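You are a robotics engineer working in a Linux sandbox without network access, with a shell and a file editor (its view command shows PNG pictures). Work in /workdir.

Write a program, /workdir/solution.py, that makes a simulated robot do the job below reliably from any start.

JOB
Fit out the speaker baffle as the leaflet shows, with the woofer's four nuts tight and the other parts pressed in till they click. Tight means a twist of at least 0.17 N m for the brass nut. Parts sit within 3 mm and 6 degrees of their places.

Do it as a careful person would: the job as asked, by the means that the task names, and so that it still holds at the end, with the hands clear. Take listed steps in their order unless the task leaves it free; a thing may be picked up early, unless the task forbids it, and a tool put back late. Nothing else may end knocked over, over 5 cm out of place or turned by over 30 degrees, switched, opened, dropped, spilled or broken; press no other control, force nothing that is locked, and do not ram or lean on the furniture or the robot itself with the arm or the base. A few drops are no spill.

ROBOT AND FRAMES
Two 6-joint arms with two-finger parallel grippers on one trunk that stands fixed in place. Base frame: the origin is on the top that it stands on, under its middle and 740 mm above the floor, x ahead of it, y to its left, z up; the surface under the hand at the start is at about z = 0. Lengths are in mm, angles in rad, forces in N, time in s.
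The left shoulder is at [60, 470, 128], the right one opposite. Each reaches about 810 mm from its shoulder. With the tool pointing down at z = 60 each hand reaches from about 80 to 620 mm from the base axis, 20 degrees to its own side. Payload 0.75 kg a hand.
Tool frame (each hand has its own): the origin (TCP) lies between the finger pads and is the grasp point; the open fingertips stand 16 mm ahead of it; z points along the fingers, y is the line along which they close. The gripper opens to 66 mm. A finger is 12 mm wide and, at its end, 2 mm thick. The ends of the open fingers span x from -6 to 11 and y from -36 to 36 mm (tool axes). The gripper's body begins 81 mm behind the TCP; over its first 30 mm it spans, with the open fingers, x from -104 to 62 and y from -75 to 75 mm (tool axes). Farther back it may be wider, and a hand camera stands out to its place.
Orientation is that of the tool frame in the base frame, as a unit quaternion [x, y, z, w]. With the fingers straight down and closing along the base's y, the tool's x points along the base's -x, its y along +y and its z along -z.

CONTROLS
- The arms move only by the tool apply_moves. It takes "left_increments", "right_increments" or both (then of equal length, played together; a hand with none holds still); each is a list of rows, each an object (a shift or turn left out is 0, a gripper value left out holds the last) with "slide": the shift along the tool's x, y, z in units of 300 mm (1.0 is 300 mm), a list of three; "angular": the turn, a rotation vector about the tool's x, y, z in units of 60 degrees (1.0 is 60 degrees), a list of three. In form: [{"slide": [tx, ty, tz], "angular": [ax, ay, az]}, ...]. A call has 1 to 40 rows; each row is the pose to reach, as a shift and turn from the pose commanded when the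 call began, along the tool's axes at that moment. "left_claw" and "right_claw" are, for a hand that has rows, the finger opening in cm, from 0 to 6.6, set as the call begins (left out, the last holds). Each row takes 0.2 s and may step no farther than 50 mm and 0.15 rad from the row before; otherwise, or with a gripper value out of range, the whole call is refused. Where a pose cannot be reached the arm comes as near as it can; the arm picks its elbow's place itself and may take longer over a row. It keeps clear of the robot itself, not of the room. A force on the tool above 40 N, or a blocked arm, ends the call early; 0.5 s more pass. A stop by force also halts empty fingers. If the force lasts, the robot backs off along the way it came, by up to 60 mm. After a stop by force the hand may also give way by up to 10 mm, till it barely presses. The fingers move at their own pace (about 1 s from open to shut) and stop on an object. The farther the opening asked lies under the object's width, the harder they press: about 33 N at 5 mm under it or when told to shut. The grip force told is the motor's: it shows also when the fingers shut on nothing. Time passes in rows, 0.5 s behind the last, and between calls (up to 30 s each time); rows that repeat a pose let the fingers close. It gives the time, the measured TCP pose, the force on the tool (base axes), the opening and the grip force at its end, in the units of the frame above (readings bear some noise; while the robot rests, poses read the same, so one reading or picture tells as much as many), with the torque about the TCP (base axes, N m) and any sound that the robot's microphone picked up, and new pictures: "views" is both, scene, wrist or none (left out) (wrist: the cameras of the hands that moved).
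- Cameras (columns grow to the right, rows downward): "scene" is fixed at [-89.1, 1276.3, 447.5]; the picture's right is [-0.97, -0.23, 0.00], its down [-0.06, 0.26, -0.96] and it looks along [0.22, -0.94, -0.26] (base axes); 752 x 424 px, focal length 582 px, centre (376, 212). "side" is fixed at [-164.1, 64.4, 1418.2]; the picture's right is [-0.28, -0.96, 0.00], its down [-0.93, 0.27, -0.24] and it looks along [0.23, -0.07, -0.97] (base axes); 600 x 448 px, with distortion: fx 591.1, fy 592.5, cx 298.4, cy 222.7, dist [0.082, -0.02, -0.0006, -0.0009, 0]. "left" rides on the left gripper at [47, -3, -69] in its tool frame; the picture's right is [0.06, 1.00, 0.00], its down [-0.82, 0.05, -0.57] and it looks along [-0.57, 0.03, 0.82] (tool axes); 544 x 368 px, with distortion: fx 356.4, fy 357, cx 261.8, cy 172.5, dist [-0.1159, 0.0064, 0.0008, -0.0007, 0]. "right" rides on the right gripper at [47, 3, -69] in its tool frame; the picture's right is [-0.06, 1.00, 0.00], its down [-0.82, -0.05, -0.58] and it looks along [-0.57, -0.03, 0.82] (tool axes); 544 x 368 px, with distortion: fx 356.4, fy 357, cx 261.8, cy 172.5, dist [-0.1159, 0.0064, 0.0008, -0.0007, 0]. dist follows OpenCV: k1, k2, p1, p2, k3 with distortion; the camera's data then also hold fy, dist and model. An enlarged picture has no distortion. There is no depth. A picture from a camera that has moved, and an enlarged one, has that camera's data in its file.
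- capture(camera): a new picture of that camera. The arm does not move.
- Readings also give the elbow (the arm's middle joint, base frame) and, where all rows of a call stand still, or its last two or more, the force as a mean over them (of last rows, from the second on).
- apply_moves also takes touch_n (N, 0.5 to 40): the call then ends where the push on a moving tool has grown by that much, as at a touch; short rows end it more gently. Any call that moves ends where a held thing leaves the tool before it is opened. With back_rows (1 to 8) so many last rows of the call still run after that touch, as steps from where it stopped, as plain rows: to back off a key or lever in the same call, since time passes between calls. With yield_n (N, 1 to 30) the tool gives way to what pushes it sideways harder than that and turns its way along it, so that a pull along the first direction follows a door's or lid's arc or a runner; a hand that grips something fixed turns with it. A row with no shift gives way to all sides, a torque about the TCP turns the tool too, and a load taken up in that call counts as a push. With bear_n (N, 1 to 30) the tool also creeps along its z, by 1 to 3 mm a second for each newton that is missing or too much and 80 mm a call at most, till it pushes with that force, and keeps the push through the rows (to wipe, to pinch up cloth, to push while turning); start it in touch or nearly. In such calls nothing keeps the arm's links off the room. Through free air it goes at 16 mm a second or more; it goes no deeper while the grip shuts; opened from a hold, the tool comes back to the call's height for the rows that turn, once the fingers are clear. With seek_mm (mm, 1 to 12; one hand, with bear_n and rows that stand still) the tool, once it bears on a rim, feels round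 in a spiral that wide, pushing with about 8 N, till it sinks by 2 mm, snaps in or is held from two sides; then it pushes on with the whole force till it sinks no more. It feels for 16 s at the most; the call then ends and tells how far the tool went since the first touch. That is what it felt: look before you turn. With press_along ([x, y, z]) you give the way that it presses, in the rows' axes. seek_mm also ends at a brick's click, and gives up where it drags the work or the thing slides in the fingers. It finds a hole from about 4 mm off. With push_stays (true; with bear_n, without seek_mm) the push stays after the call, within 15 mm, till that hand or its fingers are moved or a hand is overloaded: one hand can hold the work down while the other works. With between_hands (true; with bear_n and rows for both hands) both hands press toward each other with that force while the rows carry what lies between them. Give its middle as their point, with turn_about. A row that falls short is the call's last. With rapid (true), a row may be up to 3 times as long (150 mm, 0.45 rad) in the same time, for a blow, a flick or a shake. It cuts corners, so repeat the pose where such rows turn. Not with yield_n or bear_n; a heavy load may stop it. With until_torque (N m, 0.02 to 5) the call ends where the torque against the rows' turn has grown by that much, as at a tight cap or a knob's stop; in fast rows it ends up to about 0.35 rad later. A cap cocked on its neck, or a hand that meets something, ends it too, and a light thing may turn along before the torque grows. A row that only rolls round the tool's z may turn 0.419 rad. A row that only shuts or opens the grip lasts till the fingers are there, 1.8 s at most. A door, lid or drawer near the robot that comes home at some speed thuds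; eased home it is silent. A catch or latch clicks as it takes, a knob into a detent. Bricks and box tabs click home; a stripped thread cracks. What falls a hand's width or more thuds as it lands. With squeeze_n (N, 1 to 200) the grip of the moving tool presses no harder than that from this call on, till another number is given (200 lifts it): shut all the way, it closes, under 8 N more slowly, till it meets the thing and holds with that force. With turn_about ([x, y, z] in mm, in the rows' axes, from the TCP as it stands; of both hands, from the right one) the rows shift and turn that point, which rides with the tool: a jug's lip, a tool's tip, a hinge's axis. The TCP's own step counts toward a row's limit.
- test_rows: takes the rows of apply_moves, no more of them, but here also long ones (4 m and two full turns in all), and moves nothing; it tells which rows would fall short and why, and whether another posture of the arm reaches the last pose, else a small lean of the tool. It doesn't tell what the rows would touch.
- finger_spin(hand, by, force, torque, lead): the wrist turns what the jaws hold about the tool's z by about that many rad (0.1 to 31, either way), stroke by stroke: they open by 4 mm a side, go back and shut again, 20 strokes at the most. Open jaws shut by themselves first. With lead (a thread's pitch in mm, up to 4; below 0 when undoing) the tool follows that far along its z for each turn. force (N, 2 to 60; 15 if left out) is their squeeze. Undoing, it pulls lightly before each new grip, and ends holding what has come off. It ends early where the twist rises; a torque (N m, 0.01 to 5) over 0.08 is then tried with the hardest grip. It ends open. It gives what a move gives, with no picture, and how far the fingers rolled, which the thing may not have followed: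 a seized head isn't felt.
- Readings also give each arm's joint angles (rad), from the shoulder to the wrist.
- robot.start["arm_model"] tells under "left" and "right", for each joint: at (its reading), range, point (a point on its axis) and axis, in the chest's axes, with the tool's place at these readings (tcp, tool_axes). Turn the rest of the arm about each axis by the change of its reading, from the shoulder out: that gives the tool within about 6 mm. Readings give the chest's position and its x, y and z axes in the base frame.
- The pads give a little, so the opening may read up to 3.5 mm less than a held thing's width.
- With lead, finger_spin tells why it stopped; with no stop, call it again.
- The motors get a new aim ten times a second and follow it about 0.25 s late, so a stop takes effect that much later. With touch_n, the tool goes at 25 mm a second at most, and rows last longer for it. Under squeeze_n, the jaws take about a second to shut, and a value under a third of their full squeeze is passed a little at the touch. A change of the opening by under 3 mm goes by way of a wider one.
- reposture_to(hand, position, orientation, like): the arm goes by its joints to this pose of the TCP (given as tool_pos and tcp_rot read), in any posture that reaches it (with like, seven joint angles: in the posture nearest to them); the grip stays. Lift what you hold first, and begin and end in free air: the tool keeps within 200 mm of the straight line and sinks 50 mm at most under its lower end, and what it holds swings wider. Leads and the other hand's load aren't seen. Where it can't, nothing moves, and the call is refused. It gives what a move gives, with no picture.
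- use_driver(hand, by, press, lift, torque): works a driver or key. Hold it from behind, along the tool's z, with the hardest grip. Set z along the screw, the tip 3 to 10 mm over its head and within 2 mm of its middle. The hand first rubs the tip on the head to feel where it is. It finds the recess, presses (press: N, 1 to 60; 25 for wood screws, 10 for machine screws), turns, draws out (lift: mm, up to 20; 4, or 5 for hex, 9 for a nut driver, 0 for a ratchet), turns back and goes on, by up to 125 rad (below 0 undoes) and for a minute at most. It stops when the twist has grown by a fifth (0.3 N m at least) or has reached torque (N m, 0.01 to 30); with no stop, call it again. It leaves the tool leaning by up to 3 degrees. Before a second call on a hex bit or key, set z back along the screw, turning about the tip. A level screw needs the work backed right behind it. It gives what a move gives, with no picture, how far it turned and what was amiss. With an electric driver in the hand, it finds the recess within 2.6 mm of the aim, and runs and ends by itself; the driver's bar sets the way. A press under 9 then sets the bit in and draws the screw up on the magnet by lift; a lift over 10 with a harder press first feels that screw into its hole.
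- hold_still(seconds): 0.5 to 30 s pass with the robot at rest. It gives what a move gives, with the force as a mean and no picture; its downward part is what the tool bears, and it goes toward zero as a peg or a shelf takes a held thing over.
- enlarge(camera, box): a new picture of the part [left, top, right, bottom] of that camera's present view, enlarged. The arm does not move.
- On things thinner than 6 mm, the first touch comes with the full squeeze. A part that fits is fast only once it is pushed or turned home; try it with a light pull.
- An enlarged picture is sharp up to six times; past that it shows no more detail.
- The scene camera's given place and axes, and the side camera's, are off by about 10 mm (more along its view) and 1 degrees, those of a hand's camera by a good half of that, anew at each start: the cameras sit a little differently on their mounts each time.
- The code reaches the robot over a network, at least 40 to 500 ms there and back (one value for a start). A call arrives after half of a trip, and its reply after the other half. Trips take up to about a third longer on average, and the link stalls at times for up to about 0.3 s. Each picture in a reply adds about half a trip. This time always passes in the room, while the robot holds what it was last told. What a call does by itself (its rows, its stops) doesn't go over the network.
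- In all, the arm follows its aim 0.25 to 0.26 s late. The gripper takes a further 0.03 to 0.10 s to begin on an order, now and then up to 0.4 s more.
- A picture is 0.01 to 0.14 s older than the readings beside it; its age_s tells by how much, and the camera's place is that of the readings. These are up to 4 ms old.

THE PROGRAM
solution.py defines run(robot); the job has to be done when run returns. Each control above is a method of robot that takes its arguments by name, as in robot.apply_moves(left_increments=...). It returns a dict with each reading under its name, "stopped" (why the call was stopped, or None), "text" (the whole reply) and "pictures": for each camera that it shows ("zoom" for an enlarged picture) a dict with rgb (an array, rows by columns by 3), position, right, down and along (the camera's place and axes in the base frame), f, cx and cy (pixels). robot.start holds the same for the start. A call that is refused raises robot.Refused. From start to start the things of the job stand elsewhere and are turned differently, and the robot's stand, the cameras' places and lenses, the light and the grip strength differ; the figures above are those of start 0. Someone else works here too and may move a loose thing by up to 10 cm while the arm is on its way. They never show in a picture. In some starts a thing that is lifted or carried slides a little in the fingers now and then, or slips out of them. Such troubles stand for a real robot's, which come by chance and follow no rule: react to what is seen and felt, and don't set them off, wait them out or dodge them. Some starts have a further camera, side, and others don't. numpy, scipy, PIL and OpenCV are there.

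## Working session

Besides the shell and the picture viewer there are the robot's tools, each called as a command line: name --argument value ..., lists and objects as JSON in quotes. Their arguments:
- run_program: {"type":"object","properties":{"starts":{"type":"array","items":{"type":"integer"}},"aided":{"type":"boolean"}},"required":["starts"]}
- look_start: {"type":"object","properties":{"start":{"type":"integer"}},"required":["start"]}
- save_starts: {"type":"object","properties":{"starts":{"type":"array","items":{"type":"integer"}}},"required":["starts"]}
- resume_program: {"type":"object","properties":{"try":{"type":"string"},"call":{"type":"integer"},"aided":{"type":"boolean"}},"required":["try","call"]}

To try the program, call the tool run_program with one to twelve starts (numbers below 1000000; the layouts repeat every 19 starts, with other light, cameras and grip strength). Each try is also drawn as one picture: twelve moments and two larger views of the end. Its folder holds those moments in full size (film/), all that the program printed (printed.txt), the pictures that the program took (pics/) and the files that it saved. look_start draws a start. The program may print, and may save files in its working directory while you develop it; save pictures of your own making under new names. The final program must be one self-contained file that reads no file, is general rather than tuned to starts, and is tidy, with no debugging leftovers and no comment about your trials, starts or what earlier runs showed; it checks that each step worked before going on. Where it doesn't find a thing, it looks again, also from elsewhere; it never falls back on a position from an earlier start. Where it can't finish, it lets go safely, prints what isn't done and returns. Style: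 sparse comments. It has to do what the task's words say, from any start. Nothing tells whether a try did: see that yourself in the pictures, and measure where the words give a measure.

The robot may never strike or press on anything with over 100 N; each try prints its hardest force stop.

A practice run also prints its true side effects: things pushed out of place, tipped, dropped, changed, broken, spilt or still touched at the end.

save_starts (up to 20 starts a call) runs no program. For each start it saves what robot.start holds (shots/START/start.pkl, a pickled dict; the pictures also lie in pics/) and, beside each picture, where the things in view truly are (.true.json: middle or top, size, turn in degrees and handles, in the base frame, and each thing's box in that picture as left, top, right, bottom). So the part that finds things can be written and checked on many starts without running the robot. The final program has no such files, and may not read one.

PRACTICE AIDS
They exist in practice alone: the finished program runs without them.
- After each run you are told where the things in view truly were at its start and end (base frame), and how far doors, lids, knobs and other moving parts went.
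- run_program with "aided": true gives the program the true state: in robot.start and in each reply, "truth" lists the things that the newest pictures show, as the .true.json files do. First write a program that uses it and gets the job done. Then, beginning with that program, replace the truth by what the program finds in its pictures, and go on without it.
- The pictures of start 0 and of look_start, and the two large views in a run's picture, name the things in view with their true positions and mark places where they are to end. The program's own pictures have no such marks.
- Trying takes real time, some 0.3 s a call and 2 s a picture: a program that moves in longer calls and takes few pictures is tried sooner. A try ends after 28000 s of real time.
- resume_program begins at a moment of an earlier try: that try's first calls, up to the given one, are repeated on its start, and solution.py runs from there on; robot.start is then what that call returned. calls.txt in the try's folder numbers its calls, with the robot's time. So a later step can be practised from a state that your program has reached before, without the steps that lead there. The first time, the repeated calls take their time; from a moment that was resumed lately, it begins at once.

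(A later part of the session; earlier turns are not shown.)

```bash
cd /workdir; cat src/e_kinds.py src/f_arm.py
```

```text
BOARD_TOP, PANEL, STUD, PLATE = 9.0, 24.0, 16.0, 11.0
CORNERS = [(-53, -53), (53, 53), (53, -53), (-53, 53)]
LETTERING = [
    [(-13.1, -2.7), (-13.1, 2.7)], [(-11.4, -1.5), (-11.4, 1.5)], [(-8.6, -1.5), (-8.6, 1.5)],
    [(-7.1, 2.7), (-5.7, -2.7), (-4.4, 2.5), (-3.1, -2.7), (-1.7, 2.7)],
    [(2.9, 2.7), (1.2, -1), (4.7, -1)], [(3.8, 0.7), (3.8, -2.7)],
    [(6.1, -2.7), (6.1, 2.5), (8.5, 2.5)], [(8, 0), (9.1, -2.7)], [(10.1, 2.5), (13.1, 2.5), (11.3, -2.7)]]
# Mixes of log red, green and blue in which a part stands out from the bench.
BRASS, COPPER, BLUE, GREEN = (0.3, 0.7, -1), (1.6, -1.3, -0.3), (-1, 0, 1), (-1, 1.3, -0.3)
DARK, GREY, LIGHT = (-0.33, -0.33, -0.33), (-0.13, -0.13, -0.13), (0.9, 0.7, 0)


class Kind:
    """A sort of thing. Grips are (turn, width) of the jaws about its axis, tips is how high over its foot
    the fingertips stop, rests are the tilts at which it may lie, period is its turn of symmetry (None if round)."""

    def __init__(self, name, shape, grips=(), tips=0, tint=None, rests=(0,), period=None, rough=None):
        self.name, self.shape, self.tips, self.tint, self.rests, self.period = name, shape, tips, tint, rests, period
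        self.grips = [(turn, grips) for turn in range(0, 360, 15)] if np.isscalar(grips) else grips
        self.height = max([rod[4] for rod in shape.rods] + [block[5] for block in shape.blocks])
        self.radius = np.hypot(*shape.points[:, :2].T).max()
        self.size = max(self.radius, self.height / 2)
        self.alone, self.rough = [(shape, Pose())], rough or shape


def lathe(*rods):
    shape = Shape()
    for rod in rods:
        shape.rod(*rod, pitch=1.5)
    return shape


def baffle_shape():
    shape = Shape().block((160, 95), 0, PANEL)
    for r, at in ((52, (-82, 0)), (17.2, (42, 60)), (21.7, (34, -12))):
        shape.ring(r, PANEL, at, 2)
    for x, y in CORNERS:
        shape.rod(2.5, PANEL, PANEL + STUD, (x - 82, y), (), 1).ring(1.7, PANEL + STUD, (x - 82, y), 0.7)
    return shape


def woofer_shape():
    shape = Shape().block((62, 62), 0, 3, pitch=2).ring(52, 3, pitch=2)
    for at in CORNERS:
        shape.ring(3.3, 3, at, 1.5)
    shape.rod(27.3, 36, 53, pitch=2).rod(24.8, 53, 58, rims=(1,), pitch=2)
    shape.rods += [(0, 0, 46, 3, 10), (0, 0, 38, 10, 20), (0, 0, 29, 20, 35)]
    return shape


def crossover_shape():
    shape = Shape().block((27, 87), 0, PLATE, pitch=2)
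    shape.rod(4.9, PLATE, 26, (0, 63.5), (1,), 1.5).rod(3.4, PLATE, 22, (0, 17.9), (1,), 1.5)
    for y, r in ((-19, 11.1), (-48, 8.2)):
        shape.rod(r + 3, PLATE, 18.1, (0, y), (1,), 2).ring(r, 18.1, (0, y), 2)
    return shape.block((23, 8.9), PLATE, 15.8, (0, -75.1), (1,), 2).frame((20.1, 6.2), 15.8, (0, -75.1), 2)


def coil_shape(r, height, bore):
    shape = lathe((r, 0, 2), (r - 1.2, 2, height - 2), (r, height - 2, height))
    return shape.ring(bore, height, pitch=1).ring(bore, 0, pitch=1)


def capacitor_shape(r, height):
    return lathe((r, 0, 9.2), (r, 9.2, height - 0.8)).ring(r - 2.1, height, pitch=1.5)


def nut_shape():
    shape = Shape().rod(7.6, 0, 5.6, pitch=1).rod(10.85, 6.8, 16.2, rims=(0,), pitch=1).rod(10.33, 16.2, 17, rims=(1,), pitch=1)
    return shape.ring(2.85, 17, pitch=0.7).ring(3.88, 0, pitch=0.7)


def port_shape():
    return lathe((17, 0, 13.7), (20, 13.7, 16.7), (17, 16.7, 66)).ring(14.5, 66, pitch=1.5).ring(14.5, 0, pitch=1.5)


def tweeter_shape():
    return lathe((21.5, 0, 9.9), (26, 9.9, 12.8), (18.3, 12.8, 27.8), (16.9, 27.8, 31))


def resistor_shape():
    shape = Shape().block((20, 6), 0, 15, pitch=1.5)
    for stroke in LETTERING:
        for a, b in zip(stroke, stroke[1:]):
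            side = np.cross(unit(vec(*b, 0) - vec(*a, 0)), UP) * 0.4
            shape.line(vec(*a, 15) + side, vec(*b, 15) + side, 2.5).line(vec(*a, 15) - side, vec(*b, 15) - side, 2.5)
    return shape


def leaflet_shape():
    shape = Shape().line((-210, 0, 0), (210, 0, 0), 5)
    shape.blocks.append((-210, 0, -60, 210, 150, 300))
    return shape.line((-210, 0, 0), (-210, 0, 100)).line((210, 0, 0), (210, 0, 100))


LEAFLET = Kind('leaflet', leaflet_shape())
BOARD = Kind('board', Shape().block((380, 125), 0, BOARD_TOP, pitch=6))
BAFFLE = Kind('baffle', baffle_shape())
WOOFER = Kind('woofer', woofer_shape(), 54.6, 37, DARK, (0,), math.pi / 2)
NUT = Kind('brass nut', nut_shape(), 21.6, 5, BRASS, (0, 90, 180))
PORT = Kind('port tube', port_shape(), 34, 22, GREY, (0, 93, 180))
TWEETER = Kind('tweeter', tweeter_shape(), 36.6, 16, GREY, (0, 180))
CROSSOVER = Kind('crossover board', crossover_shape(), [(90, 54), (270, 54)], 3, GREEN, (0,), 2 * math.pi)
LARGE_COIL = Kind('large coil', coil_shape(21, 22, 5.1), 42, 4, COPPER, (0, 90))
SMALL_COIL = Kind('small coil', coil_shape(15, 18, 3.65), 30, 4, COPPER, (0, 90))
RESISTOR = Kind('resistor', resistor_shape(), [(0, 12), (180, 12), (90, 40), (270, 40)], 7, LIGHT,
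                (0, 90, 180), math.pi, Shape().block((20, 6), 0, 15, pitch=1.5))
SMALL_CAPACITOR = Kind('small capacitor', capacitor_shape(8, 26), 16, 10, BRASS, (0, 90, 180))
LARGE_CAPACITOR = Kind('large capacitor', capacitor_shape(11, 34), 22, 11, BLUE, (0, 90, 180))

# What carries a part, its place on that, and how far above the place it meets its hole, post or stud.
Slot = namedtuple('Slot', 'kind carrier place travel')
STEPS = [
    Slot(WOOFER, BAFFLE, flat(-82, 0, PANEL), STUD),
    *[Slot(NUT, BAFFLE, flat(x - 82, y, PANEL + 7), STUD - 7) for x, y in CORNERS],
    Slot(PORT, BAFFLE, flat(42, 60, PANEL - 13.7), 13.7),
    Slot(TWEETER, BAFFLE, flat(34, -12, PANEL - 9.9), 9.9),
    Slot(CROSSOVER, BAFFLE, flat(120, 0, PANEL), 9),
    Slot(LARGE_COIL, CROSSOVER, flat(0, 63.5, PLATE), 15),
    Slot(SMALL_COIL, CROSSOVER, flat(0, 17.9, PLATE), 11),
    Slot(RESISTOR, CROSSOVER, flat(0, -75.1, PLATE), 4.8),
    Slot(SMALL_CAPACITOR, CROSSOVER, flat(0, -48, PLATE), 7.1),
    Slot(LARGE_CAPACITOR, CROSSOVER, flat(0, -19, PLATE), 7.1),
]
UNCLIPPED, BULKY = (WOOFER, NUT), (WOOFER, CROSSOVER)
COILS, CAPACITORS = (LARGE_COIL, SMALL_COIL), (LARGE_CAPACITOR, SMALL_CAPACITOR)


class Thing:
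    """A part on the bench; seat is its pose on the baffle once it is fitted, turned is how far a nut is run down."""

    def __init__(self, kind, pose):
        self.kind, self.pose, self.seat, self.turned = kind, pose, None, 0.0

    @property
    def middle(self):
        return self.pose @ (UP * self.kind.height / 2)

    def bounds(self, margin):
        points = self.pose @ self.kind.shape.points
        return np.array(list(itertools.product(*zip(points.min(0) - margin, points.max(0) + margin))))


TIP, OPEN = 15.7, 66.0
DOWN = np.diag([-1.0, 1.0, -1.0])
HOUSING = [(x, y, z) for x, z in ((-106, -95), (-118, -118), (-85, -105), (-60, -112), (-85, -140)) for y in (-24, 0, 24)]
BODY = np.array(HOUSING + [(x, y, z) for x, z in ((50, -72), (62, -85), (50, -98)) for y in (-12, 12)]
                + [(x, y, z) for x in (-35, 0, 28) for y in (-75, -40, 0, 40, 75) for z in (-81, -105)], float)


class Setback(Exception):
    """A step went wrong and is to be tried anew."""


class Astray(Setback):
    """The baffle is not where it was."""


def aim(yaw, lean=0.0):
    """A tool orientation: a lean above zero lifts the camera's side."""
    return spin(UP * yaw) @ DOWN @ spin(EY * lean)


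def finger_points(opening, side, depths, margin=0.0):
    return np.array([(x, side * y, TIP + margin - d) for d in depths
                     for x in (-1 - 0.37 * d - margin, 3, 8.8 + 0.2 * d + margin)
                     for y in (opening / 2 + 0.06 * d - margin, opening / 2 + 1.9 + 0.44 * d + margin)])


@functools.cache
def gripper_points(opening):
    depths = (0, 4, 9, 15, 22, 30, 40, 52, 65)
    return np.vstack([finger_points(opening, -1, depths), finger_points(opening, 1, depths), BODY])


def finger_shape(opening):
    shape = Shape()
    for side in (-1, 1):
        y = opening / 2 - 0.1
        near, far, outer = vec(8.8, y, TIP), vec(-1, y, TIP), vec(8.8, y + 1.9, TIP)
        for a, b in ((near, far), (far, far + vec(-13, 3.5, -35)), (outer, outer + vec(4.4, 9.7, -22))):
            shape.line((a + (b - a) * 0.1) * (1, side, 1), (a + (b - a) * 0.9) * (1, side, 1), 1.2)
    return shape


class Arm:
    """Moves one arm by its true, calibrated tool pose."""

    SLACK = vec(3.2, 14, 8, 2.2, 4.5, 3.2) * 1e-3
    STIFFNESS = vec(100, 250, 250, 30, 60, 10) * 1e3
    # Errors: base shift (3), joint offsets (6), sag of elbow and wrist, camera shift (3) and turn (3).
    TYPICAL = np.r_[np.zeros(9), 0.1 * DEG, 0.15 * DEG, np.zeros(6)]
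    SPREAD = np.r_[1, 1, 1.5, vec(1, 0.5, 0.6, 2, 2, 2.5, 0.08, 0.25) * DEG, 5, 5, 6, np.full(3, 0.4 * DEG)]

    def __init__(self, robot, side):
        self.robot, self.side = robot, side
        self.linkage = Linkage(robot.start['arm_model'][side], vec(*robot.start['chest position']))
        self.errors, self.prior, self.trust = self.TYPICAL.copy(), self.TYPICAL.copy(), np.diag(self.SPREAD ** -2)
        self.lag, self.load, self.held, self.snaps, self.pops = np.zeros(6), None, None, 0, 0
        self.read(robot.start)
        self.lens = picture = robot.start['pictures'][side]
        axes = Rotation.from_matrix(np.column_stack([picture['right'], picture['down'], picture['along']]))
        self.mount = self.linkage.forward(self.q).inv() @ Pose(axes.as_matrix(), picture['position'])

    def read(self, reply):
        self.q = np.array(reply[self.side + '_joint angles'])[Linkage.JOINTS] * self.linkage.signs
        finer = self.linkage.inverse(Pose(self.linkage.forward(self.q).R, reply[self.side + '_tool_pos']))
        if finer is not None and np.abs(finer - self.q).max() < 0.01:
            self.q = finer
        self.opening, self.borne = reply[self.side + '_grip_width'], reply[self.side + '_contact_force'][2]

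    def bend(self, q, errors):
        elbow, wrist, axes, tool = self.linkage.links(q)
        hand = (wrist + tool.p) / 2
        moments = [np.cross(0.4 * (wrist - elbow) + hand - elbow, -UP), np.cross(hand - wrist, -UP)]
        torques = 9.81e-3 * vec(0, 0, moments[0] @ axes[2], moments[1] @ axes[3], moments[1] @ axes[4], 0)
        return errors[3:9] + torques * errors[[9, 9, 9, 10, 10, 10]]

    def tool_at(self, q, errors=None):
        errors = self.errors if errors is None else errors
        return self.linkage.forward(q + self.bend(q, errors)).shifted(errors[:3])

    def camera_at(self, q, errors=None):
        errors = self.errors if errors is None else errors
        return self.tool_at(q, errors) @ self.mount.nudged(errors[11:])

    @property
    def tool(self):
        return self.tool_at(self.q)

    @property
    def eye(self):
        return self.mount.nudged(self.errors[11:])

    def solve(self, tool, margin=0.0):
        q = self.linkage.inverse(tool.shifted(-self.errors[:3]), margin)
        return None if q is None else q - self.bend(q, self.errors)

    def reaches(self, tool):
        """Whether the arm gets there with some play left, and clear of itself."""
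        tool = tool.shifted(-self.errors[:3])
        q = self.linkage.inverse(tool, 0.1)
        if q is None or q[4] < 0.25 or q[2] - self.linkage.crank < 0.25 or abs(q[3]) > 1.5:
            return False
        elbow, wrist, _, _ = self.linkage.links(q)
        points = tool @ BODY
        for a, b in ((self.linkage.shoulder, elbow), (elbow, wrist)):
            nearest = a + np.outer(np.clip((points - a) @ (b - a) / norm(b - a) ** 2, 0, 1), b - a)
            if np.linalg.norm(points - nearest, axis=1).min() < 55:
                return False
        return True

    def call(self, control, **args):
        try:
            reply = getattr(self.robot, control)(**args)
        except self.robot.Refused as refusal:
            log('REFUSED', refusal)
            raise Setback(str(refusal)) from None
        heard = reply.get('heard') or ''
        self.snaps, self.pops = self.snaps + heard.count('snap'), self.pops + heard.count('pop')
        return reply

    def rows(self, poses, claw=None, turn=0.145, **args):
        """Moves through poses given from the commanded one, in steps that the robot takes."""
        rows = []
        for a, b in zip([Pose()] + poses, poses):
            step = b.minus(a)
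            n = math.ceil(max(norm(step[:3]) / 48, norm(step[3:]) / turn, 1))
            rows += [a.nudged(step * i / n) for i in range(1, n + 1)]
        args[self.side + '_increments'] = [{'slide': (row.p / 300).tolist(), 'angular': (rotvec_of(row.R) / (60 * DEG)).tolist()}
                                           for row in rows]
        if claw is not None:
            args[self.side + '_claw'] = min(claw, OPEN) / 10
        reply = self.call('apply_moves', **args)
        self.read(reply)
        return reply

    def command(self, aims, **args):
        """Sends joint aims; lag is how far the last one lies beyond the readings."""
        back = self.linkage.forward(self.q + self.lag).inv()
        reply = self.rows([back @ self.linkage.forward(q) for q in aims], **args)
        self.lag = aims[-1] - self.q
        if reply['stopped'] or 'out of reach' in reply['text'] or 'bear_n' in args:
            self.lag = np.zeros(6)
        return reply

    def play(self, path, rest=0, bear=None, **args):
        """Runs through joint readings, leading each joint by its dead band; in touch, it bears down with that force more."""
        start, q, lag, aims = self.q, self.q, np.clip(self.lag, -self.SLACK, self.SLACK), []
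        for goal in path:
            moves = np.abs(goal - q) > 0.0008
            lag, q = np.where(moves, np.sign(goal - q) * self.SLACK, lag), np.where(moves, goal, q)
            aims.append(q + lag + self.strain(bear or 0))
        reply = self.command(aims + aims[-1:] * rest, **args)
        if reply['stopped']:
            raise Setback('the %s hand was stopped' % self.side)
        if 'out of reach' in reply['text']:
            if norm(self.tool.p - self.tool_at(q).p) > 4:
                raise Setback('the %s hand fell short' % self.side)
        elif bear is None:
            self.lag = np.where(np.abs(self.q - start) > 0.0025, lag, np.clip(self.lag, -self.SLACK, self.SLACK))

    def joints(self, tool):
        q = self.solve(tool)
        if q is None:
            raise Setback('the %s hand cannot reach there' % self.side)
        return q

    def route(self, start, goal, stride):
        """Joint readings along a straight line."""
        step = goal.minus(start)
        n = math.ceil(max(norm(step[:3]) / stride, norm(step[3:]) / 0.1, 1))
        return [self.joints(start.nudged(step * i / n)) for i in range(1, n + 1)]

    def follow(self, path, rest=1, **args):
        steps = []
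        for a, b in zip([self.q] + path, path):
            step = self.linkage.forward(b).minus(self.linkage.forward(a))
            n = math.ceil(max(norm(step[:3]) / 40, norm(step[3:]) / 0.125, 1))
            steps += [a + (b - a) * i / n for i in range(1, n + 1)]
        for i in range(0, len(steps), 32):
            self.play(steps[i:i + 32], rest if i + 32 >= len(steps) else 0, **args)

    def line(self, goal, stride=20, **args):
        self.follow(self.route(self.tool, goal, stride), **args)

    def settle(self, goal, within=1.2, upright=0.5):
        """Corrects the pose till it is near the goal, and tells how near."""
        for tries_left in range(4, -1, -1):
            miss = goal.minus(self.tool)
            gap = norm(miss[:3] * (1, 1, upright))
            if not tries_left or self.borne > 12 or (gap < within and norm(miss[3:]) < 0.012):
                return gap
            self.line(goal, 8)

    def bulk(self):
        """Points of the gripper and its load, in the tool's frame."""
        points = gripper_points(OPEN)
        return np.vstack([points, self.held @ self.load.kind.shape.points[::3]]) if self.load else points

    def lowest(self, tool):
        return (tool @ self.bulk())[:, 2].min()

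    def raised(self, tool, level):
        """The pose lifted to clear that level, and drawn in as far as the reach asks."""
        tool = tool.shifted(UP * max(0, level - self.lowest(tool)))
        inward = unit((self.linkage.shoulder - tool.p) * (1, 1, 0))
        for pull in range(0, 120, 5):
            q = self.solve(tool.shifted(inward * pull))
            if q is not None and q[2] - self.linkage.crank > 0.15:
                return tool.shifted(inward * pull)
        return tool

    def crossing(self, goal, level, bow):
        """Joint readings on the way up to that level, across in a bow, and down to the goal."""
        start = self.tool
        a, b = self.raised(start, level), self.raised(goal, level)
        qa, qb = self.joints(a), self.joints(b)

        def way(n):
            return [self.tool_at(qa + (qb - qa) * s).shifted(EX * bow * math.sin(math.pi * s)) for s in np.linspace(0, 1, n + 1)]

        n = math.ceil(10 * max(max(norm(v.p - u.p) / 38, norm(v.minus(u)[3:]) / 0.12, 0.1) for u, v in itertools.pairwise(way(10))))
        return (self.route(start, a, 25) if a.p[2] > start.p[2] + 1 else [],
                [self.joints(self.raised(tool, level)) for tool in way(n)[1:]],
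                self.route(b, goal, 22) if b.p[2] > goal.p[2] + 1 else [])

    def roll(self, to, stride, wait, **args):
        """Turns the last joint alone; tells whether the call was stopped."""
        start = self.q + self.lag
        by = to - start[5]
        n = math.ceil(abs(by) / stride)
        reply = self.rows([Pose()] * wait + [Pose(spin(UP * by * i / n)) for i in range(1, n + 1)], turn=0.415, **args)
        self.lag = np.zeros(6) if reply['stopped'] else np.r_[start[:5], to] - self.q
        return reply['stopped'] or ''

    def strain(self, force):
        """How far the joints give under a force straight down."""
        elbow, wrist, axes, tool = self.linkage.links(self.q + self.bend(self.q, self.errors))
        pivots = np.array([self.linkage.shoulder] * 2 + [elbow] + [wrist] * 3)
        return (np.cross(tool.p - pivots, -UP * force) * axes).sum(1) / self.STIFFNESS

    def push(self, force):
        strain = self.strain(force)
        self.command([self.q + strain + np.clip(strain * 3, -self.SLACK, self.SLACK)] * 2)

    def relax(self, **args):
        self.command([self.q + np.clip(self.lag, -self.SLACK, self.SLACK) / 2], **args)

    def feel_in(self):
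        down = -UP @ self.linkage.forward(self.q).R
        self.command([self.q + self.lag] * 5, bear_n=9, seek_mm=4, press_along=down.tolist())

    def grip(self, opening):
        self.command([self.q + self.lag], claw=opening)

    def view(self, picture, q=None, opening=None):
        q = self.q if q is None else q
        view = View(picture, self.camera_at(q))
        for side in (-1, 1):
            view.cover(self.tool_at(q) @ finger_points(opening or self.opening, side, np.arange(0, 65, 8), 0.8))
        trace(self, view, q)
        return view

    def picture(self):
        return self.call('capture', camera=self.side)['pictures'][self.side]

    def look(self, points=None):
        """A new picture, enlarged to the given points."""
        if points is not None:
            whole = View(self.lens, self.camera_at(self.q))
            pixels = np.clip(whole.pixels(points), 0, whole.size)
            size = whole.size * np.clip((np.ptp(pixels, axis=0) / whole.size).max(), 0.2, 1)
            if size[0] < 0.7 * whole.size[0]:
                corner = np.clip((pixels.min(0) + pixels.max(0) - size) / 2, 0, whole.size - size)
                reply = self.call('enlarge', camera=self.side, box=np.r_[corner, corner + size].round().astype(int).tolist())
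                return self.view(reply['pictures']['zoom'])
        return self.view(self.picture())

    def viewpoint(self, point, R, distance, rise=6 * DEG):
        """The tool pose from which the camera sees the point a little above the fingers."""
        return Pose(R, point - R @ (self.eye @ (vec(0, -math.sin(rise), math.cos(rise)) * distance)))

    def find_fingers(self, pictures):
        """Tells from the open fingers' outline how the camera sits."""
        view = View(dict(self.lens, rgb=np.mean([p['rgb'] for p in pictures], axis=0)), self.mount)
        shape = finger_shape(OPEN)
        shade = cv2.GaussianBlur(np.log(view.rgb.max(2).astype(np.float32) + 8), (0, 0), 2)
        shifts = np.array(list(itertools.product(np.arange(-15, 16, 1.5), np.arange(-12, 13, 1.5), np.arange(-18, 19, 2))))
        pixels = view.pixels(shape.points)
        across = (view.pixels(shape.points + shape.tangents) - pixels)[:, ::-1] * (1, -1)
        middles = view.pixels(vec(3, 36, TIP - 10) * np.c_[np.ones(len(pixels)), np.sign(shape.points[:, 1]), np.ones(len(pixels))])
        across *= 4 * np.sign(((pixels - middles) * across).sum(1, keepdims=True)) / np.linalg.norm(across, axis=1, keepdims=True)
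        pixels = view.pixels(shape.points + shifts[:, None])
        contrast = np.clip(view.sample(shade, pixels + across) - view.sample(shade, pixels - across), -1, 0.7).mean(1)
        trust = trust_of(self.SPREAD[11:14], self.SPREAD[14:] / DEG)
        fit = view.fit([(shape, Pose())], Pose(p=shifts[contrast.argmax()]), (8, 5, 3, 3), trust, prior=Pose())
        lever = np.eye(6)
        lever[:3, 3:] = np.cross(self.mount.p, np.eye(3)).T
        self.prior[11:] = self.errors[11:] = (fit.pose.inv() @ self.mount).minus(self.mount)
        self.trust[11:, 11:] = trust + lever.T @ np.linalg.inv(np.linalg.inv(fit.info + trust) + np.linalg.inv(trust_of(0.4, 0.3))) @ lever


Sight = namedtuple('Sight', 'arm q seen weight')


def sight_of(arm, q, view, fit):
    """A measure of the baffle's pose relative to the camera, for the calibration."""
    spread = np.linalg.inv(fit.info + trust_of(50, 20)) * 2 + np.linalg.inv(trust_of(0.5, 0.1))
    return Sight(arm, q, view.pose.inv() @ fit.pose, np.linalg.cholesky(np.linalg.inv(spread)).T)


def calibrate(arms, sights, guess):
    """Finds the arms' errors from sights of the resting baffle; gives its pose."""
    roots = [np.linalg.cholesky(arm.trust).T for arm in arms]

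    def misfit(x):
        errors = dict(zip(arms, x[3:].reshape(len(arms), -1)))
        place = flat(x[0], x[1], BOARD_TOP, x[2])
        return np.concatenate([root @ (errors[arm] - arm.prior) for arm, root in zip(arms, roots)]
                              + [s.weight @ (s.arm.camera_at(s.q, errors[s.arm]) @ s.seen).minus(place) for s in sights])

    x = np.concatenate([guess.p[:2], [guess.yaw]] + [arm.errors for arm in arms])
    scale = np.concatenate([[5, 5, 0.02]] + [Arm.SPREAD] * len(arms))
    for loss in ('linear', 'soft_l1'):
        x = optimize.least_squares(misfit, x, x_scale=scale, loss=loss, f_scale=2, max_nfev=12).x
    log('misfit', np.abs(misfit(x)).mean(), np.abs(misfit(x)).max())
    if np.abs(misfit(x)).mean() > 3:
        raise Setback('the sights of the baffle disagree')
    for arm, errors in zip(arms, x[3:].reshape(len(arms), -1)):
        arm.errors = errors
    return flat(x[0], x[1], BOARD_TOP, x[2])
```

```bash
cd /workdir; cat src/g_bench.py src/h_plan.py src/i_hands.py
```

```text
COMPASS = np.array([(math.cos(a), math.sin(a), 0) for a in np.arange(12) * math.pi / 6] + [(0, 0, 0)])


def attitudes(kind, fineness=5):
    """The orientations in which a part comes to rest."""
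    step = min(15 * DEG, fineness / kind.size)
    for tilt in kind.rests:
        turns = [0] if tilt % 180 == 0 and not kind.period else np.arange(0, math.pi / 2 if kind is WOOFER else 2 * math.pi, step)
        yield from (spin(UP * turn) @ spin(EX * tilt * DEG) for turn in turns)


def resting(kind, R, x, y, ground):
    """The pose with that orientation whose middle lies over x, y."""
    middle = R[:, 2] * kind.height / 2
    return Pose(R, (x - middle[0], y - middle[1], ground - (kind.shape.points @ R[2]).min()))


def untwisted(kind, pose):
    """The same pose of a round part, with its y axis level."""
    if kind.period:
        return pose
    return Pose(spin(UP * math.atan2(pose.axis[1], pose.axis[0])) @ spin(EY * pose.tilt), pose.p)


class Bench:
    """What is known of the things on the bench."""

    def __init__(self, arms):
        self.parts, self.board, self.baffle, self.leaflet = [], None, None, None
        self.fixtures, self.guards, self.tubs = Shape().rod(55, 0, 400, (-10, 0)), Shape(), Shape()
        for arm in arms:
            self.fixtures.rod(100, 0, 9, arm.linkage.shoulder[:2]).rod(65, 0, 170, arm.linkage.shoulder[:2])
            self.guards.rod(116, -50, 85, arm.linkage.shoulder[:2])
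        for x in (-493, 493):
            self.tubs.block((92, 168), 0, 84, (x, 205)).block((80, 115), 84, 165, (x, 235))

    @property
    def things(self):
        return self.parts + [thing for thing in (self.baffle, self.board) if thing]

    @property
    def fitted(self):
        return [part for part in self.parts if part.seat]

    @property
    def assembly(self):
        return BAFFLE.alone + [(part.kind.shape, part.seat) for part in self.fitted if part.kind is not NUT]

    def loose(self, kind):
        return [part for part in self.parts if part.kind is kind and not part.seat]

    def carrier(self, slot):
        return next(thing for thing in self.fitted + [self.baffle] if thing.kind is slot.carrier)

    def move_baffle(self, pose):
        self.baffle.pose = pose
        for part in self.fitted:
            part.pose = pose @ part.seat

    def around(self, point, reach, skip=()):
        return [thing for thing in self.things
                if thing not in skip and norm((thing.middle - point)[:2]) < thing.kind.radius + reach]

    def screens(self, point, skip):
        return [(thing.kind.shape, thing.pose) for thing in self.around(point, 200, [self.board, *skip])]

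    def ground(self, point):
        """The height of the surface under a point."""
        plates = [(part, BOARD_TOP + PANEL) for part in self.fitted if part.kind in (WOOFER, CROSSOVER)]
        for thing, foot in plates + [(self.baffle, BOARD_TOP), (self.board, 0.0)]:
            box = thing.kind.shape.blocks[0]
            if (np.abs(thing.pose.inv() @ point)[:2] < box[3:5]).all():
                return foot + box[5]
        return 0.0

    def grounds(self, point, reach):
        return {self.ground(point + step * reach) for step in COMPASS}

    def lay_board(self, pose):
        """Until it is seen, the leaflet is taken to stand close behind the board."""
        self.board = Thing(BOARD, pose)
        self.leaflet = Thing(LEAFLET, pose @ Pose(spin(EX * -30 * DEG), (0, 150, 2)))

    def leeway(self, points):
        """Each point's gap from the walls, the tubs and the leaflet."""
        if not self.board:
            return np.min([570 - np.abs(points[:, 1]), 430 + 0.57 * points[:, 2] - points[:, 0], points[:, 2] - 150], axis=0)
        local = self.board.pose.inv() @ points
        return np.min([750 - np.abs(local[:, 0]), self.tubs.distance(local),
                       LEAFLET.shape.distance(self.leaflet.pose.inv() @ points) - 3], axis=0)

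    def room(self, points, skip=None):
        """The least gap between these points and anything else."""
        gaps = [points[:, 2].min(), self.fixtures.distance(points).min(), self.leeway(points).min()]
        for thing in self.around(points[0], 170, [skip]):
            gaps.append(thing.kind.shape.distance(thing.pose.inv() @ points).min())
        return min(gaps)

    def pinch(self, tool):
        """How far the gripper reaches into the space that the robot keeps free around its bases."""
        return -self.guards.distance(tool @ gripper_points(OPEN)).min()

    def clearance(self, arm, tool, opening=OPEN, skip=None):
        """The room that the hand has in that pose; below zero where it cannot be there."""
        if not arm.reaches(tool) or self.leeway(arm.linkage.links(arm.solve(tool))[0][None])[0] < 10:
            return -1
        return self.room(tool @ gripper_points(min(opening, OPEN)), skip)

    def holds(self, points):
        """At which of these places a part may lie."""
        points = points * (1, 1, 0) + UP * 12
        x, y, _ = (self.board.pose.inv() @ points).T
        return (np.abs(x) < 600) & (y < 290) & (points[:, 0] > -40) & (self.leeway(points) > 4) & (self.fixtures.distance(points) > 8)

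    def area(self, cell):
        grid = self.board.pose @ np.array(list(itertools.product(np.arange(-560, 561, cell), np.arange(-360, 241, cell), [12.0])))
        return grid[self.holds(grid)]

    def spots(self, thing):
        """Free, flat places where a part can be set down."""
        size = thing.kind.size
        for x, y, _ in self.area(20):
            grounds = self.grounds(vec(x, y, 0), size + 12)
            if grounds in ({0.0}, {BOARD_TOP}) and x > 90:
                spot = vec(x, y, min(grounds))
                if self.room(spot + COMPASS * (size + 25) + UP * 12, thing) > 2:
                    yield spot


Pick = namedtuple('Pick', 'cost arm grasp width lean')
Plan = namedtuple('Plan', 'cost arm grasp width goal final')


class Planner:
    """Chooses the arm and grasp for a part, and whether it goes straight to its slot or is first set down."""

    LEANS = (0, -12, 12, -24, 24, -40, 40, -50, 50, -65, 65, -90, 90, -128, 128, -140, 140, 180)

    def __init__(self, bench, arms):
        self.bench, self.arms, self.failed = bench, arms, []

    def effort(self, arm, tool, opening, skip):
        """How awkward that pose of the tool is."""
        if tool.axis[2] > -0.45 or (room := self.bench.clearance(arm, tool, opening, skip)) < 0.5:
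            return math.inf
        pinch = self.bench.pinch(tool)
        if pinch > 14 or self.bench.clearance(arm, tool.shifted(UP * 15 - tool.axis * 35), opening, skip) < 0.5:
            return math.inf
        q, leeway = arm.solve(tool), self.bench.leeway(tool @ gripper_points(min(opening, OPEN))).min()
        repeats = sum(norm(tool.minus(other) * (1, 1, 1, 60, 60, 60)) < 25 for other in self.failed)
        return (3 / min(room, 8) + max(pinch, 0) / 3 + max(20 - leeway, 0) / 15 + 1.5 * repeats
                + 0.2 * abs(q[5]) + 0.3 * abs(q[3]) + 0.45 / (q[2] - arm.linkage.crank) ** 2)

    def grasp(self, part, turn, lean):
        """The tool's pose in the part's frame."""
        kind, R = part.kind, aim(turn * DEG, lean * DEG)
        if abs(lean) <= 24:
            bite = min(kind.height - kind.tips - abs(lean) * 0.1, 24) / 2
            return Pose(R, UP * (kind.tips + abs(lean) * 0.1 + bite) - R @ vec(2, 0, TIP - bite))
        grasp = Pose(R, UP * (kind.height * 1.2 + kind.tips) / 2.2 - R @ vec(3, 0, TIP - min(kind.height * 0.35, 9)))
        lowest = (part.pose @ grasp @ finger_points(0, 1, [0]))[:, 2].min()
        return grasp.shifted(part.pose.R[2] * max(0, part.bounds(0)[:, 2].min() + 2 - lowest))

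    def picks(self, part):
        """The best pick of each family that leads to the same choice of placings."""
        best = {}
        for (turn, width), lean in itertools.product(part.kind.grips, self.LEANS):
            grasp = self.grasp(part, turn, lean)
            tool = part.pose @ grasp
            if abs(tool.R[2, 1]) > (0.55 if abs(lean) <= 24 else 0.12) or (width == 12 and abs(lean) > 12):
                continue
            for arm in self.arms:
                cost = self.effort(arm, tool, width + 14, part) + min(abs(lean), 36) / 15 + (width == 40) + abs(tool.R[2, 1])
                family = arm, lean, round(turn % ((part.kind.period or DEG) / DEG))
                if cost < best.get(family, (math.inf,))[0]:
                    best[family] = Pick(cost, arm, grasp, width, lean)
        return sorted(best.values(), key=lambda pick: pick.cost)

    def placing(self, pick, part, goals, frame=None):
        """The best of these goals for a part held so; they are final if they are given in a carrier's frame."""
        efforts = [self.effort(pick.arm, (frame or Pose()) @ goal @ pick.grasp, pick.width + 10, part) for goal in goals]
        return Plan(pick.cost + min(efforts), pick.arm, pick.grasp, pick.width, goals[np.argmin(efforts)], frame is not None)

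    def fitting(self, pick, part, slot):
        turns = np.arange(0, 2 * math.pi - 0.01, part.kind.period or 15 * DEG)
        return self.placing(pick, part, [slot.place @ flat(0, 0, 0, turn) for turn in turns], self.bench.carrier(slot).pose)

    def direct(self, part, slot, picks):
        plans = [self.fitting(pick, part, slot) for pick in picks if abs(pick.lean) <= (12 if part.kind is NUT else 24)]
        return min((plan for plan in plans if plan.cost < math.inf), key=lambda plan: plan.cost, default=None)

    def plan(self, part, slot):
        picks = self.picks(part)
        direct = self.direct(part, slot, picks)
        if direct and direct.cost < 4.5:
            return direct
        ease = {arm: min(self.fitting(Pick(abs(lean) / 15, arm, self.grasp(part, turn, lean), width, lean), part, slot).cost
                         for turn, width in part.kind.grips[:2] for lean in ((0,) if part.kind is NUT else (0, -12, 12)))
                for arm in self.arms}
        finisher = min(ease, key=ease.get)
        relay = self.relay(part, picks, finisher, self.bench.carrier(slot).pose @ slot.place.p)
        if direct and (not relay or direct.cost < relay.cost + ease[finisher]):
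            return direct
        if not relay:
            raise Setback('there is no way to grasp the %s' % part.kind.name)
        return relay

    def relay(self, part, picks, finisher, target):
        """Stands the part up, or else lays it down, within reach of the arm that is to fit it."""
        kind = part.kind

        def span(arm, spot):
            return norm((spot - arm.linkage.shoulder)[:2])

        spots = [spot for spot in self.bench.spots(part) if 220 < span(finisher, spot) < 540]
        spots.sort(key=lambda spot: norm(spot - part.middle) + 0.7 * norm(spot - target) + 2 * max(0, spot[0] - target[0] + 60)
                   + 3 * max(0, span(finisher, spot) - 480))
        for standing in (True, False):
            plans = []
            for pick in [pick for pick in picks if (abs(pick.lean) <= 50) == standing][:4]:
                tipped = np.eye(3) if standing else spin(pick.grasp.R[:, 1] * -np.sign(pick.lean) * math.pi / 2)
                for rank, spot in enumerate([spot for spot in spots if 200 < span(pick.arm, spot) < 550][:120:8]):
                    goals = [resting(kind, spin(UP * yaw) @ tipped, *spot) for yaw in np.arange(12) * 30 * DEG]
                    goals = [goal for goal in goals if standing or self.raisable(pick.arm, part, goal)]
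                    if goals:
                        plan = self.placing(pick, part, goals)
                        plans.append(plan._replace(cost=plan.cost + 0.1 * rank))
                        if plan.cost < pick.cost + 1.4:
                            break
            if plans and min(plan.cost for plan in plans) < math.inf:
                return min(plans, key=lambda plan: plan.cost)
        return None

    def raisable(self, arm, part, pose):
        """Whether a part laid down like this can be stood up from there."""
        laid = Thing(part.kind, untwisted(part.kind, pose))
        tools = [(laid.pose @ self.grasp(laid, turn, -50), width) for turn, width in part.kind.grips]
        return any(abs(tool.R[2, 1]) < 0.12 and self.effort(arm, tool, width + 14, part) < 3.5 for tool, width in tools)

    def touch(self, part, point, opening):
        """The arm and the upright pose that best bring the fingertips to a point of a fitted part."""
        turns = [turn * DEG for turn, width in part.kind.grips if width == part.kind.grips[0][1]]
        tools = [part.pose @ Pose(aim(turn), point - aim(turn) @ vec(4, 0, TIP)) for turn in turns]
        choices = [(self.effort(arm, tool, opening, part), arm, tool) for arm in self.arms for tool in tools]
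        cost, arm, tool = min(choices, key=lambda choice: choice[0])
        if cost == math.inf:
            raise Setback('the %s is out of reach' % part.kind.name)
        return arm, tool


Shot = namedtuple('Shot', 'arm q picture')


class Hands:
    """Brings one hand at a time over the bench, to work or to look."""

    def __init__(self, arms, bench):
        self.arms, self.bench, self.out = arms, bench, list(arms)

    def travel(self, arm, goal, **args):
        """Goes there by the straightest and lowest way that has room."""
        step = goal.minus(arm.tool)
        if norm(step[:2]) < 25 and norm(step[3:]) < 0.2:
            return arm.line(goal, rest=2, **args)
        best, path = -math.inf, None
        for bow, level in itertools.product((0, 70, -70, 140), range(85 if self.bench.parts else 165, 246, 40)):
            with contextlib.suppress(Setback):
                up, across, down = arm.crossing(goal, level, bow)
                room = min(self.bench.room(arm.tool_at(q) @ arm.bulk(), arm.load) for q in across)
                if room > best + 2:
                    best, path = room, up + across + down
            if best > 14:
                break
        if best < 0:
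            raise Setback('the %s hand has no way there' % arm.side)
        arm.follow(path, rest=2, **args)

    def park(self, arm):
        self.travel(arm, Pose(aim(0, 20 * DEG), arm.linkage.shoulder * (1, 0.93, 0) + (210, 0, 250)), claw=OPEN)
        self.out.remove(arm)

    def go(self, arm, goal, **args):
        for other in [other for other in self.out if other is not arm]:
            self.park(other)
        self.out = [arm]
        self.travel(arm, goal, **args)

    def shoot(self, arm, tools):
        """Takes a picture from each pose, the nearest first."""
        tools, shots = list(tools), []
        while tools:
            tool = min(tools, key=lambda tool: np.abs((arm.solve(tool) - arm.q) * (1.5, 1, 1, 1, 1, 1)).max())
            tools.remove(tool)
            with contextlib.suppress(Setback):
                self.go(arm, tool, claw=OPEN)
                shots.append(Shot(arm, arm.q, arm.picture()))
        return shots

    def stations(self, arm, heights):
        """Poses from which the hand's camera looks down on the bench."""
        for heading, radius, roll, lean, z in itertools.product(
                np.arange(-135, 136, 15) * DEG, range(140, 541, 80), (0, 90, -90, 150, -150), (10, 28), heights):
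            R = aim(heading + roll * DEG, lean * DEG)
            eye = arm.linkage.shoulder * (1, 1, 0) + (radius * math.cos(heading), radius * math.sin(heading), z)
            tool = Pose(R, eye - R @ arm.eye.p)
            if eye[0] > 60 and self.bench.clearance(arm, tool) > 25:
                yield tool

    def coverage(self, points, times, heights):
        """For each arm, poses that together show each point so many times."""
        choices, seen, ease = [], [], []
        for arm in self.arms:
            view = arm.view(arm.lens, opening=OPEN)
            view.blind = cv2.dilate(view.blind, np.ones((41, 41)))
            for tool in self.stations(arm, heights):
                view.pose = tool @ arm.eye
                rays = view.pose.p - points
                choices.append((arm, tool))
                seen.append(view.sees(view.pixels(points), 22) & (np.hypot(*rays[:, :2].T) < 0.8 * rays[:, 2]))
                ease.append(1 / (1 + 0.25 * abs(arm.solve(tool)[5])))
        seen, ease, need = np.array(seen, np.float32), np.array(ease), np.full(len(points), float(times))
        chosen = {arm: [] for arm in self.arms}
        while (gain := seen @ need ** 2 * ease).max() > 0.012 * len(points):
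            arm, tool = choices[gain.argmax()]
            chosen[arm].append(tool)
            need = np.maximum(need - seen[gain.argmax()], 0)
            ease *= [other is not arm or norm(pose.minus(tool) * (1, 1, 1, 60, 60, 60)) > 70 for other, pose in choices]
        return chosen

    def circle(self, arm, point):
        """Four poses that show the point from postures as unlike as can be."""
        tools = [arm.viewpoint(point, aim(yaw * DEG, lean * DEG), distance)
                 for yaw, lean, distance in itertools.product(range(0, 360, 30), (-25, -5, 15, 35), (240, 320, 400))]
        postures = [(tool, arm.solve(tool)) for tool in tools if arm.lowest(tool) > 125 and self.bench.clearance(arm, tool) > 30]
        postures = sorted([p for p in postures if abs(p[1][5]) < 2.2], key=lambda p: norm(p[0].p - point))[:60]
        chosen = sorted(postures, key=lambda p: norm(p[1] - arm.q))[:1]
        for _ in range(3 if chosen else 0):
            chosen.append(max(postures, key=lambda p: min(norm((p[1] - q) * (2, 2, 2, 1, 1, 0.5)) for _, q in chosen)))
        return [tool for tool, _ in chosen]

    def outlook(self, arm, thing, like=None, slant=20 * DEG):
        """The best pose for a close look at a part; like is the orientation to keep near."""
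        distance = 125 + 1.5 * thing.kind.size
        choices = [aim(yaw * DEG, lean * DEG) for yaw, lean in itertools.product(range(-180, 180, 20), range(-36, 37, 12))]
        found = []
        for R, far in itertools.product(choices + ([] if like is None else [like]), (0, 70)):
            tool = arm.viewpoint(thing.middle, R, distance + far, 12 * DEG)
            steep = angle_between(tool @ arm.eye.p - thing.middle, UP)
            if steep < 50 * DEG and arm.reaches(tool):
                turn = abs(arm.solve(tool)[5]) * 0.2 if like is None else norm(rotvec_of(R @ like.T)) * 0.5
                found.append((abs(steep - slant) + turn + far / 100, tool))
        tools = (tool for _, tool in sorted(found, key=lambda f: f[0]))
        return next((tool for tool in tools if self.bench.clearance(arm, tool) > 12 and self.bench.pinch(tool) < -8), None)
```

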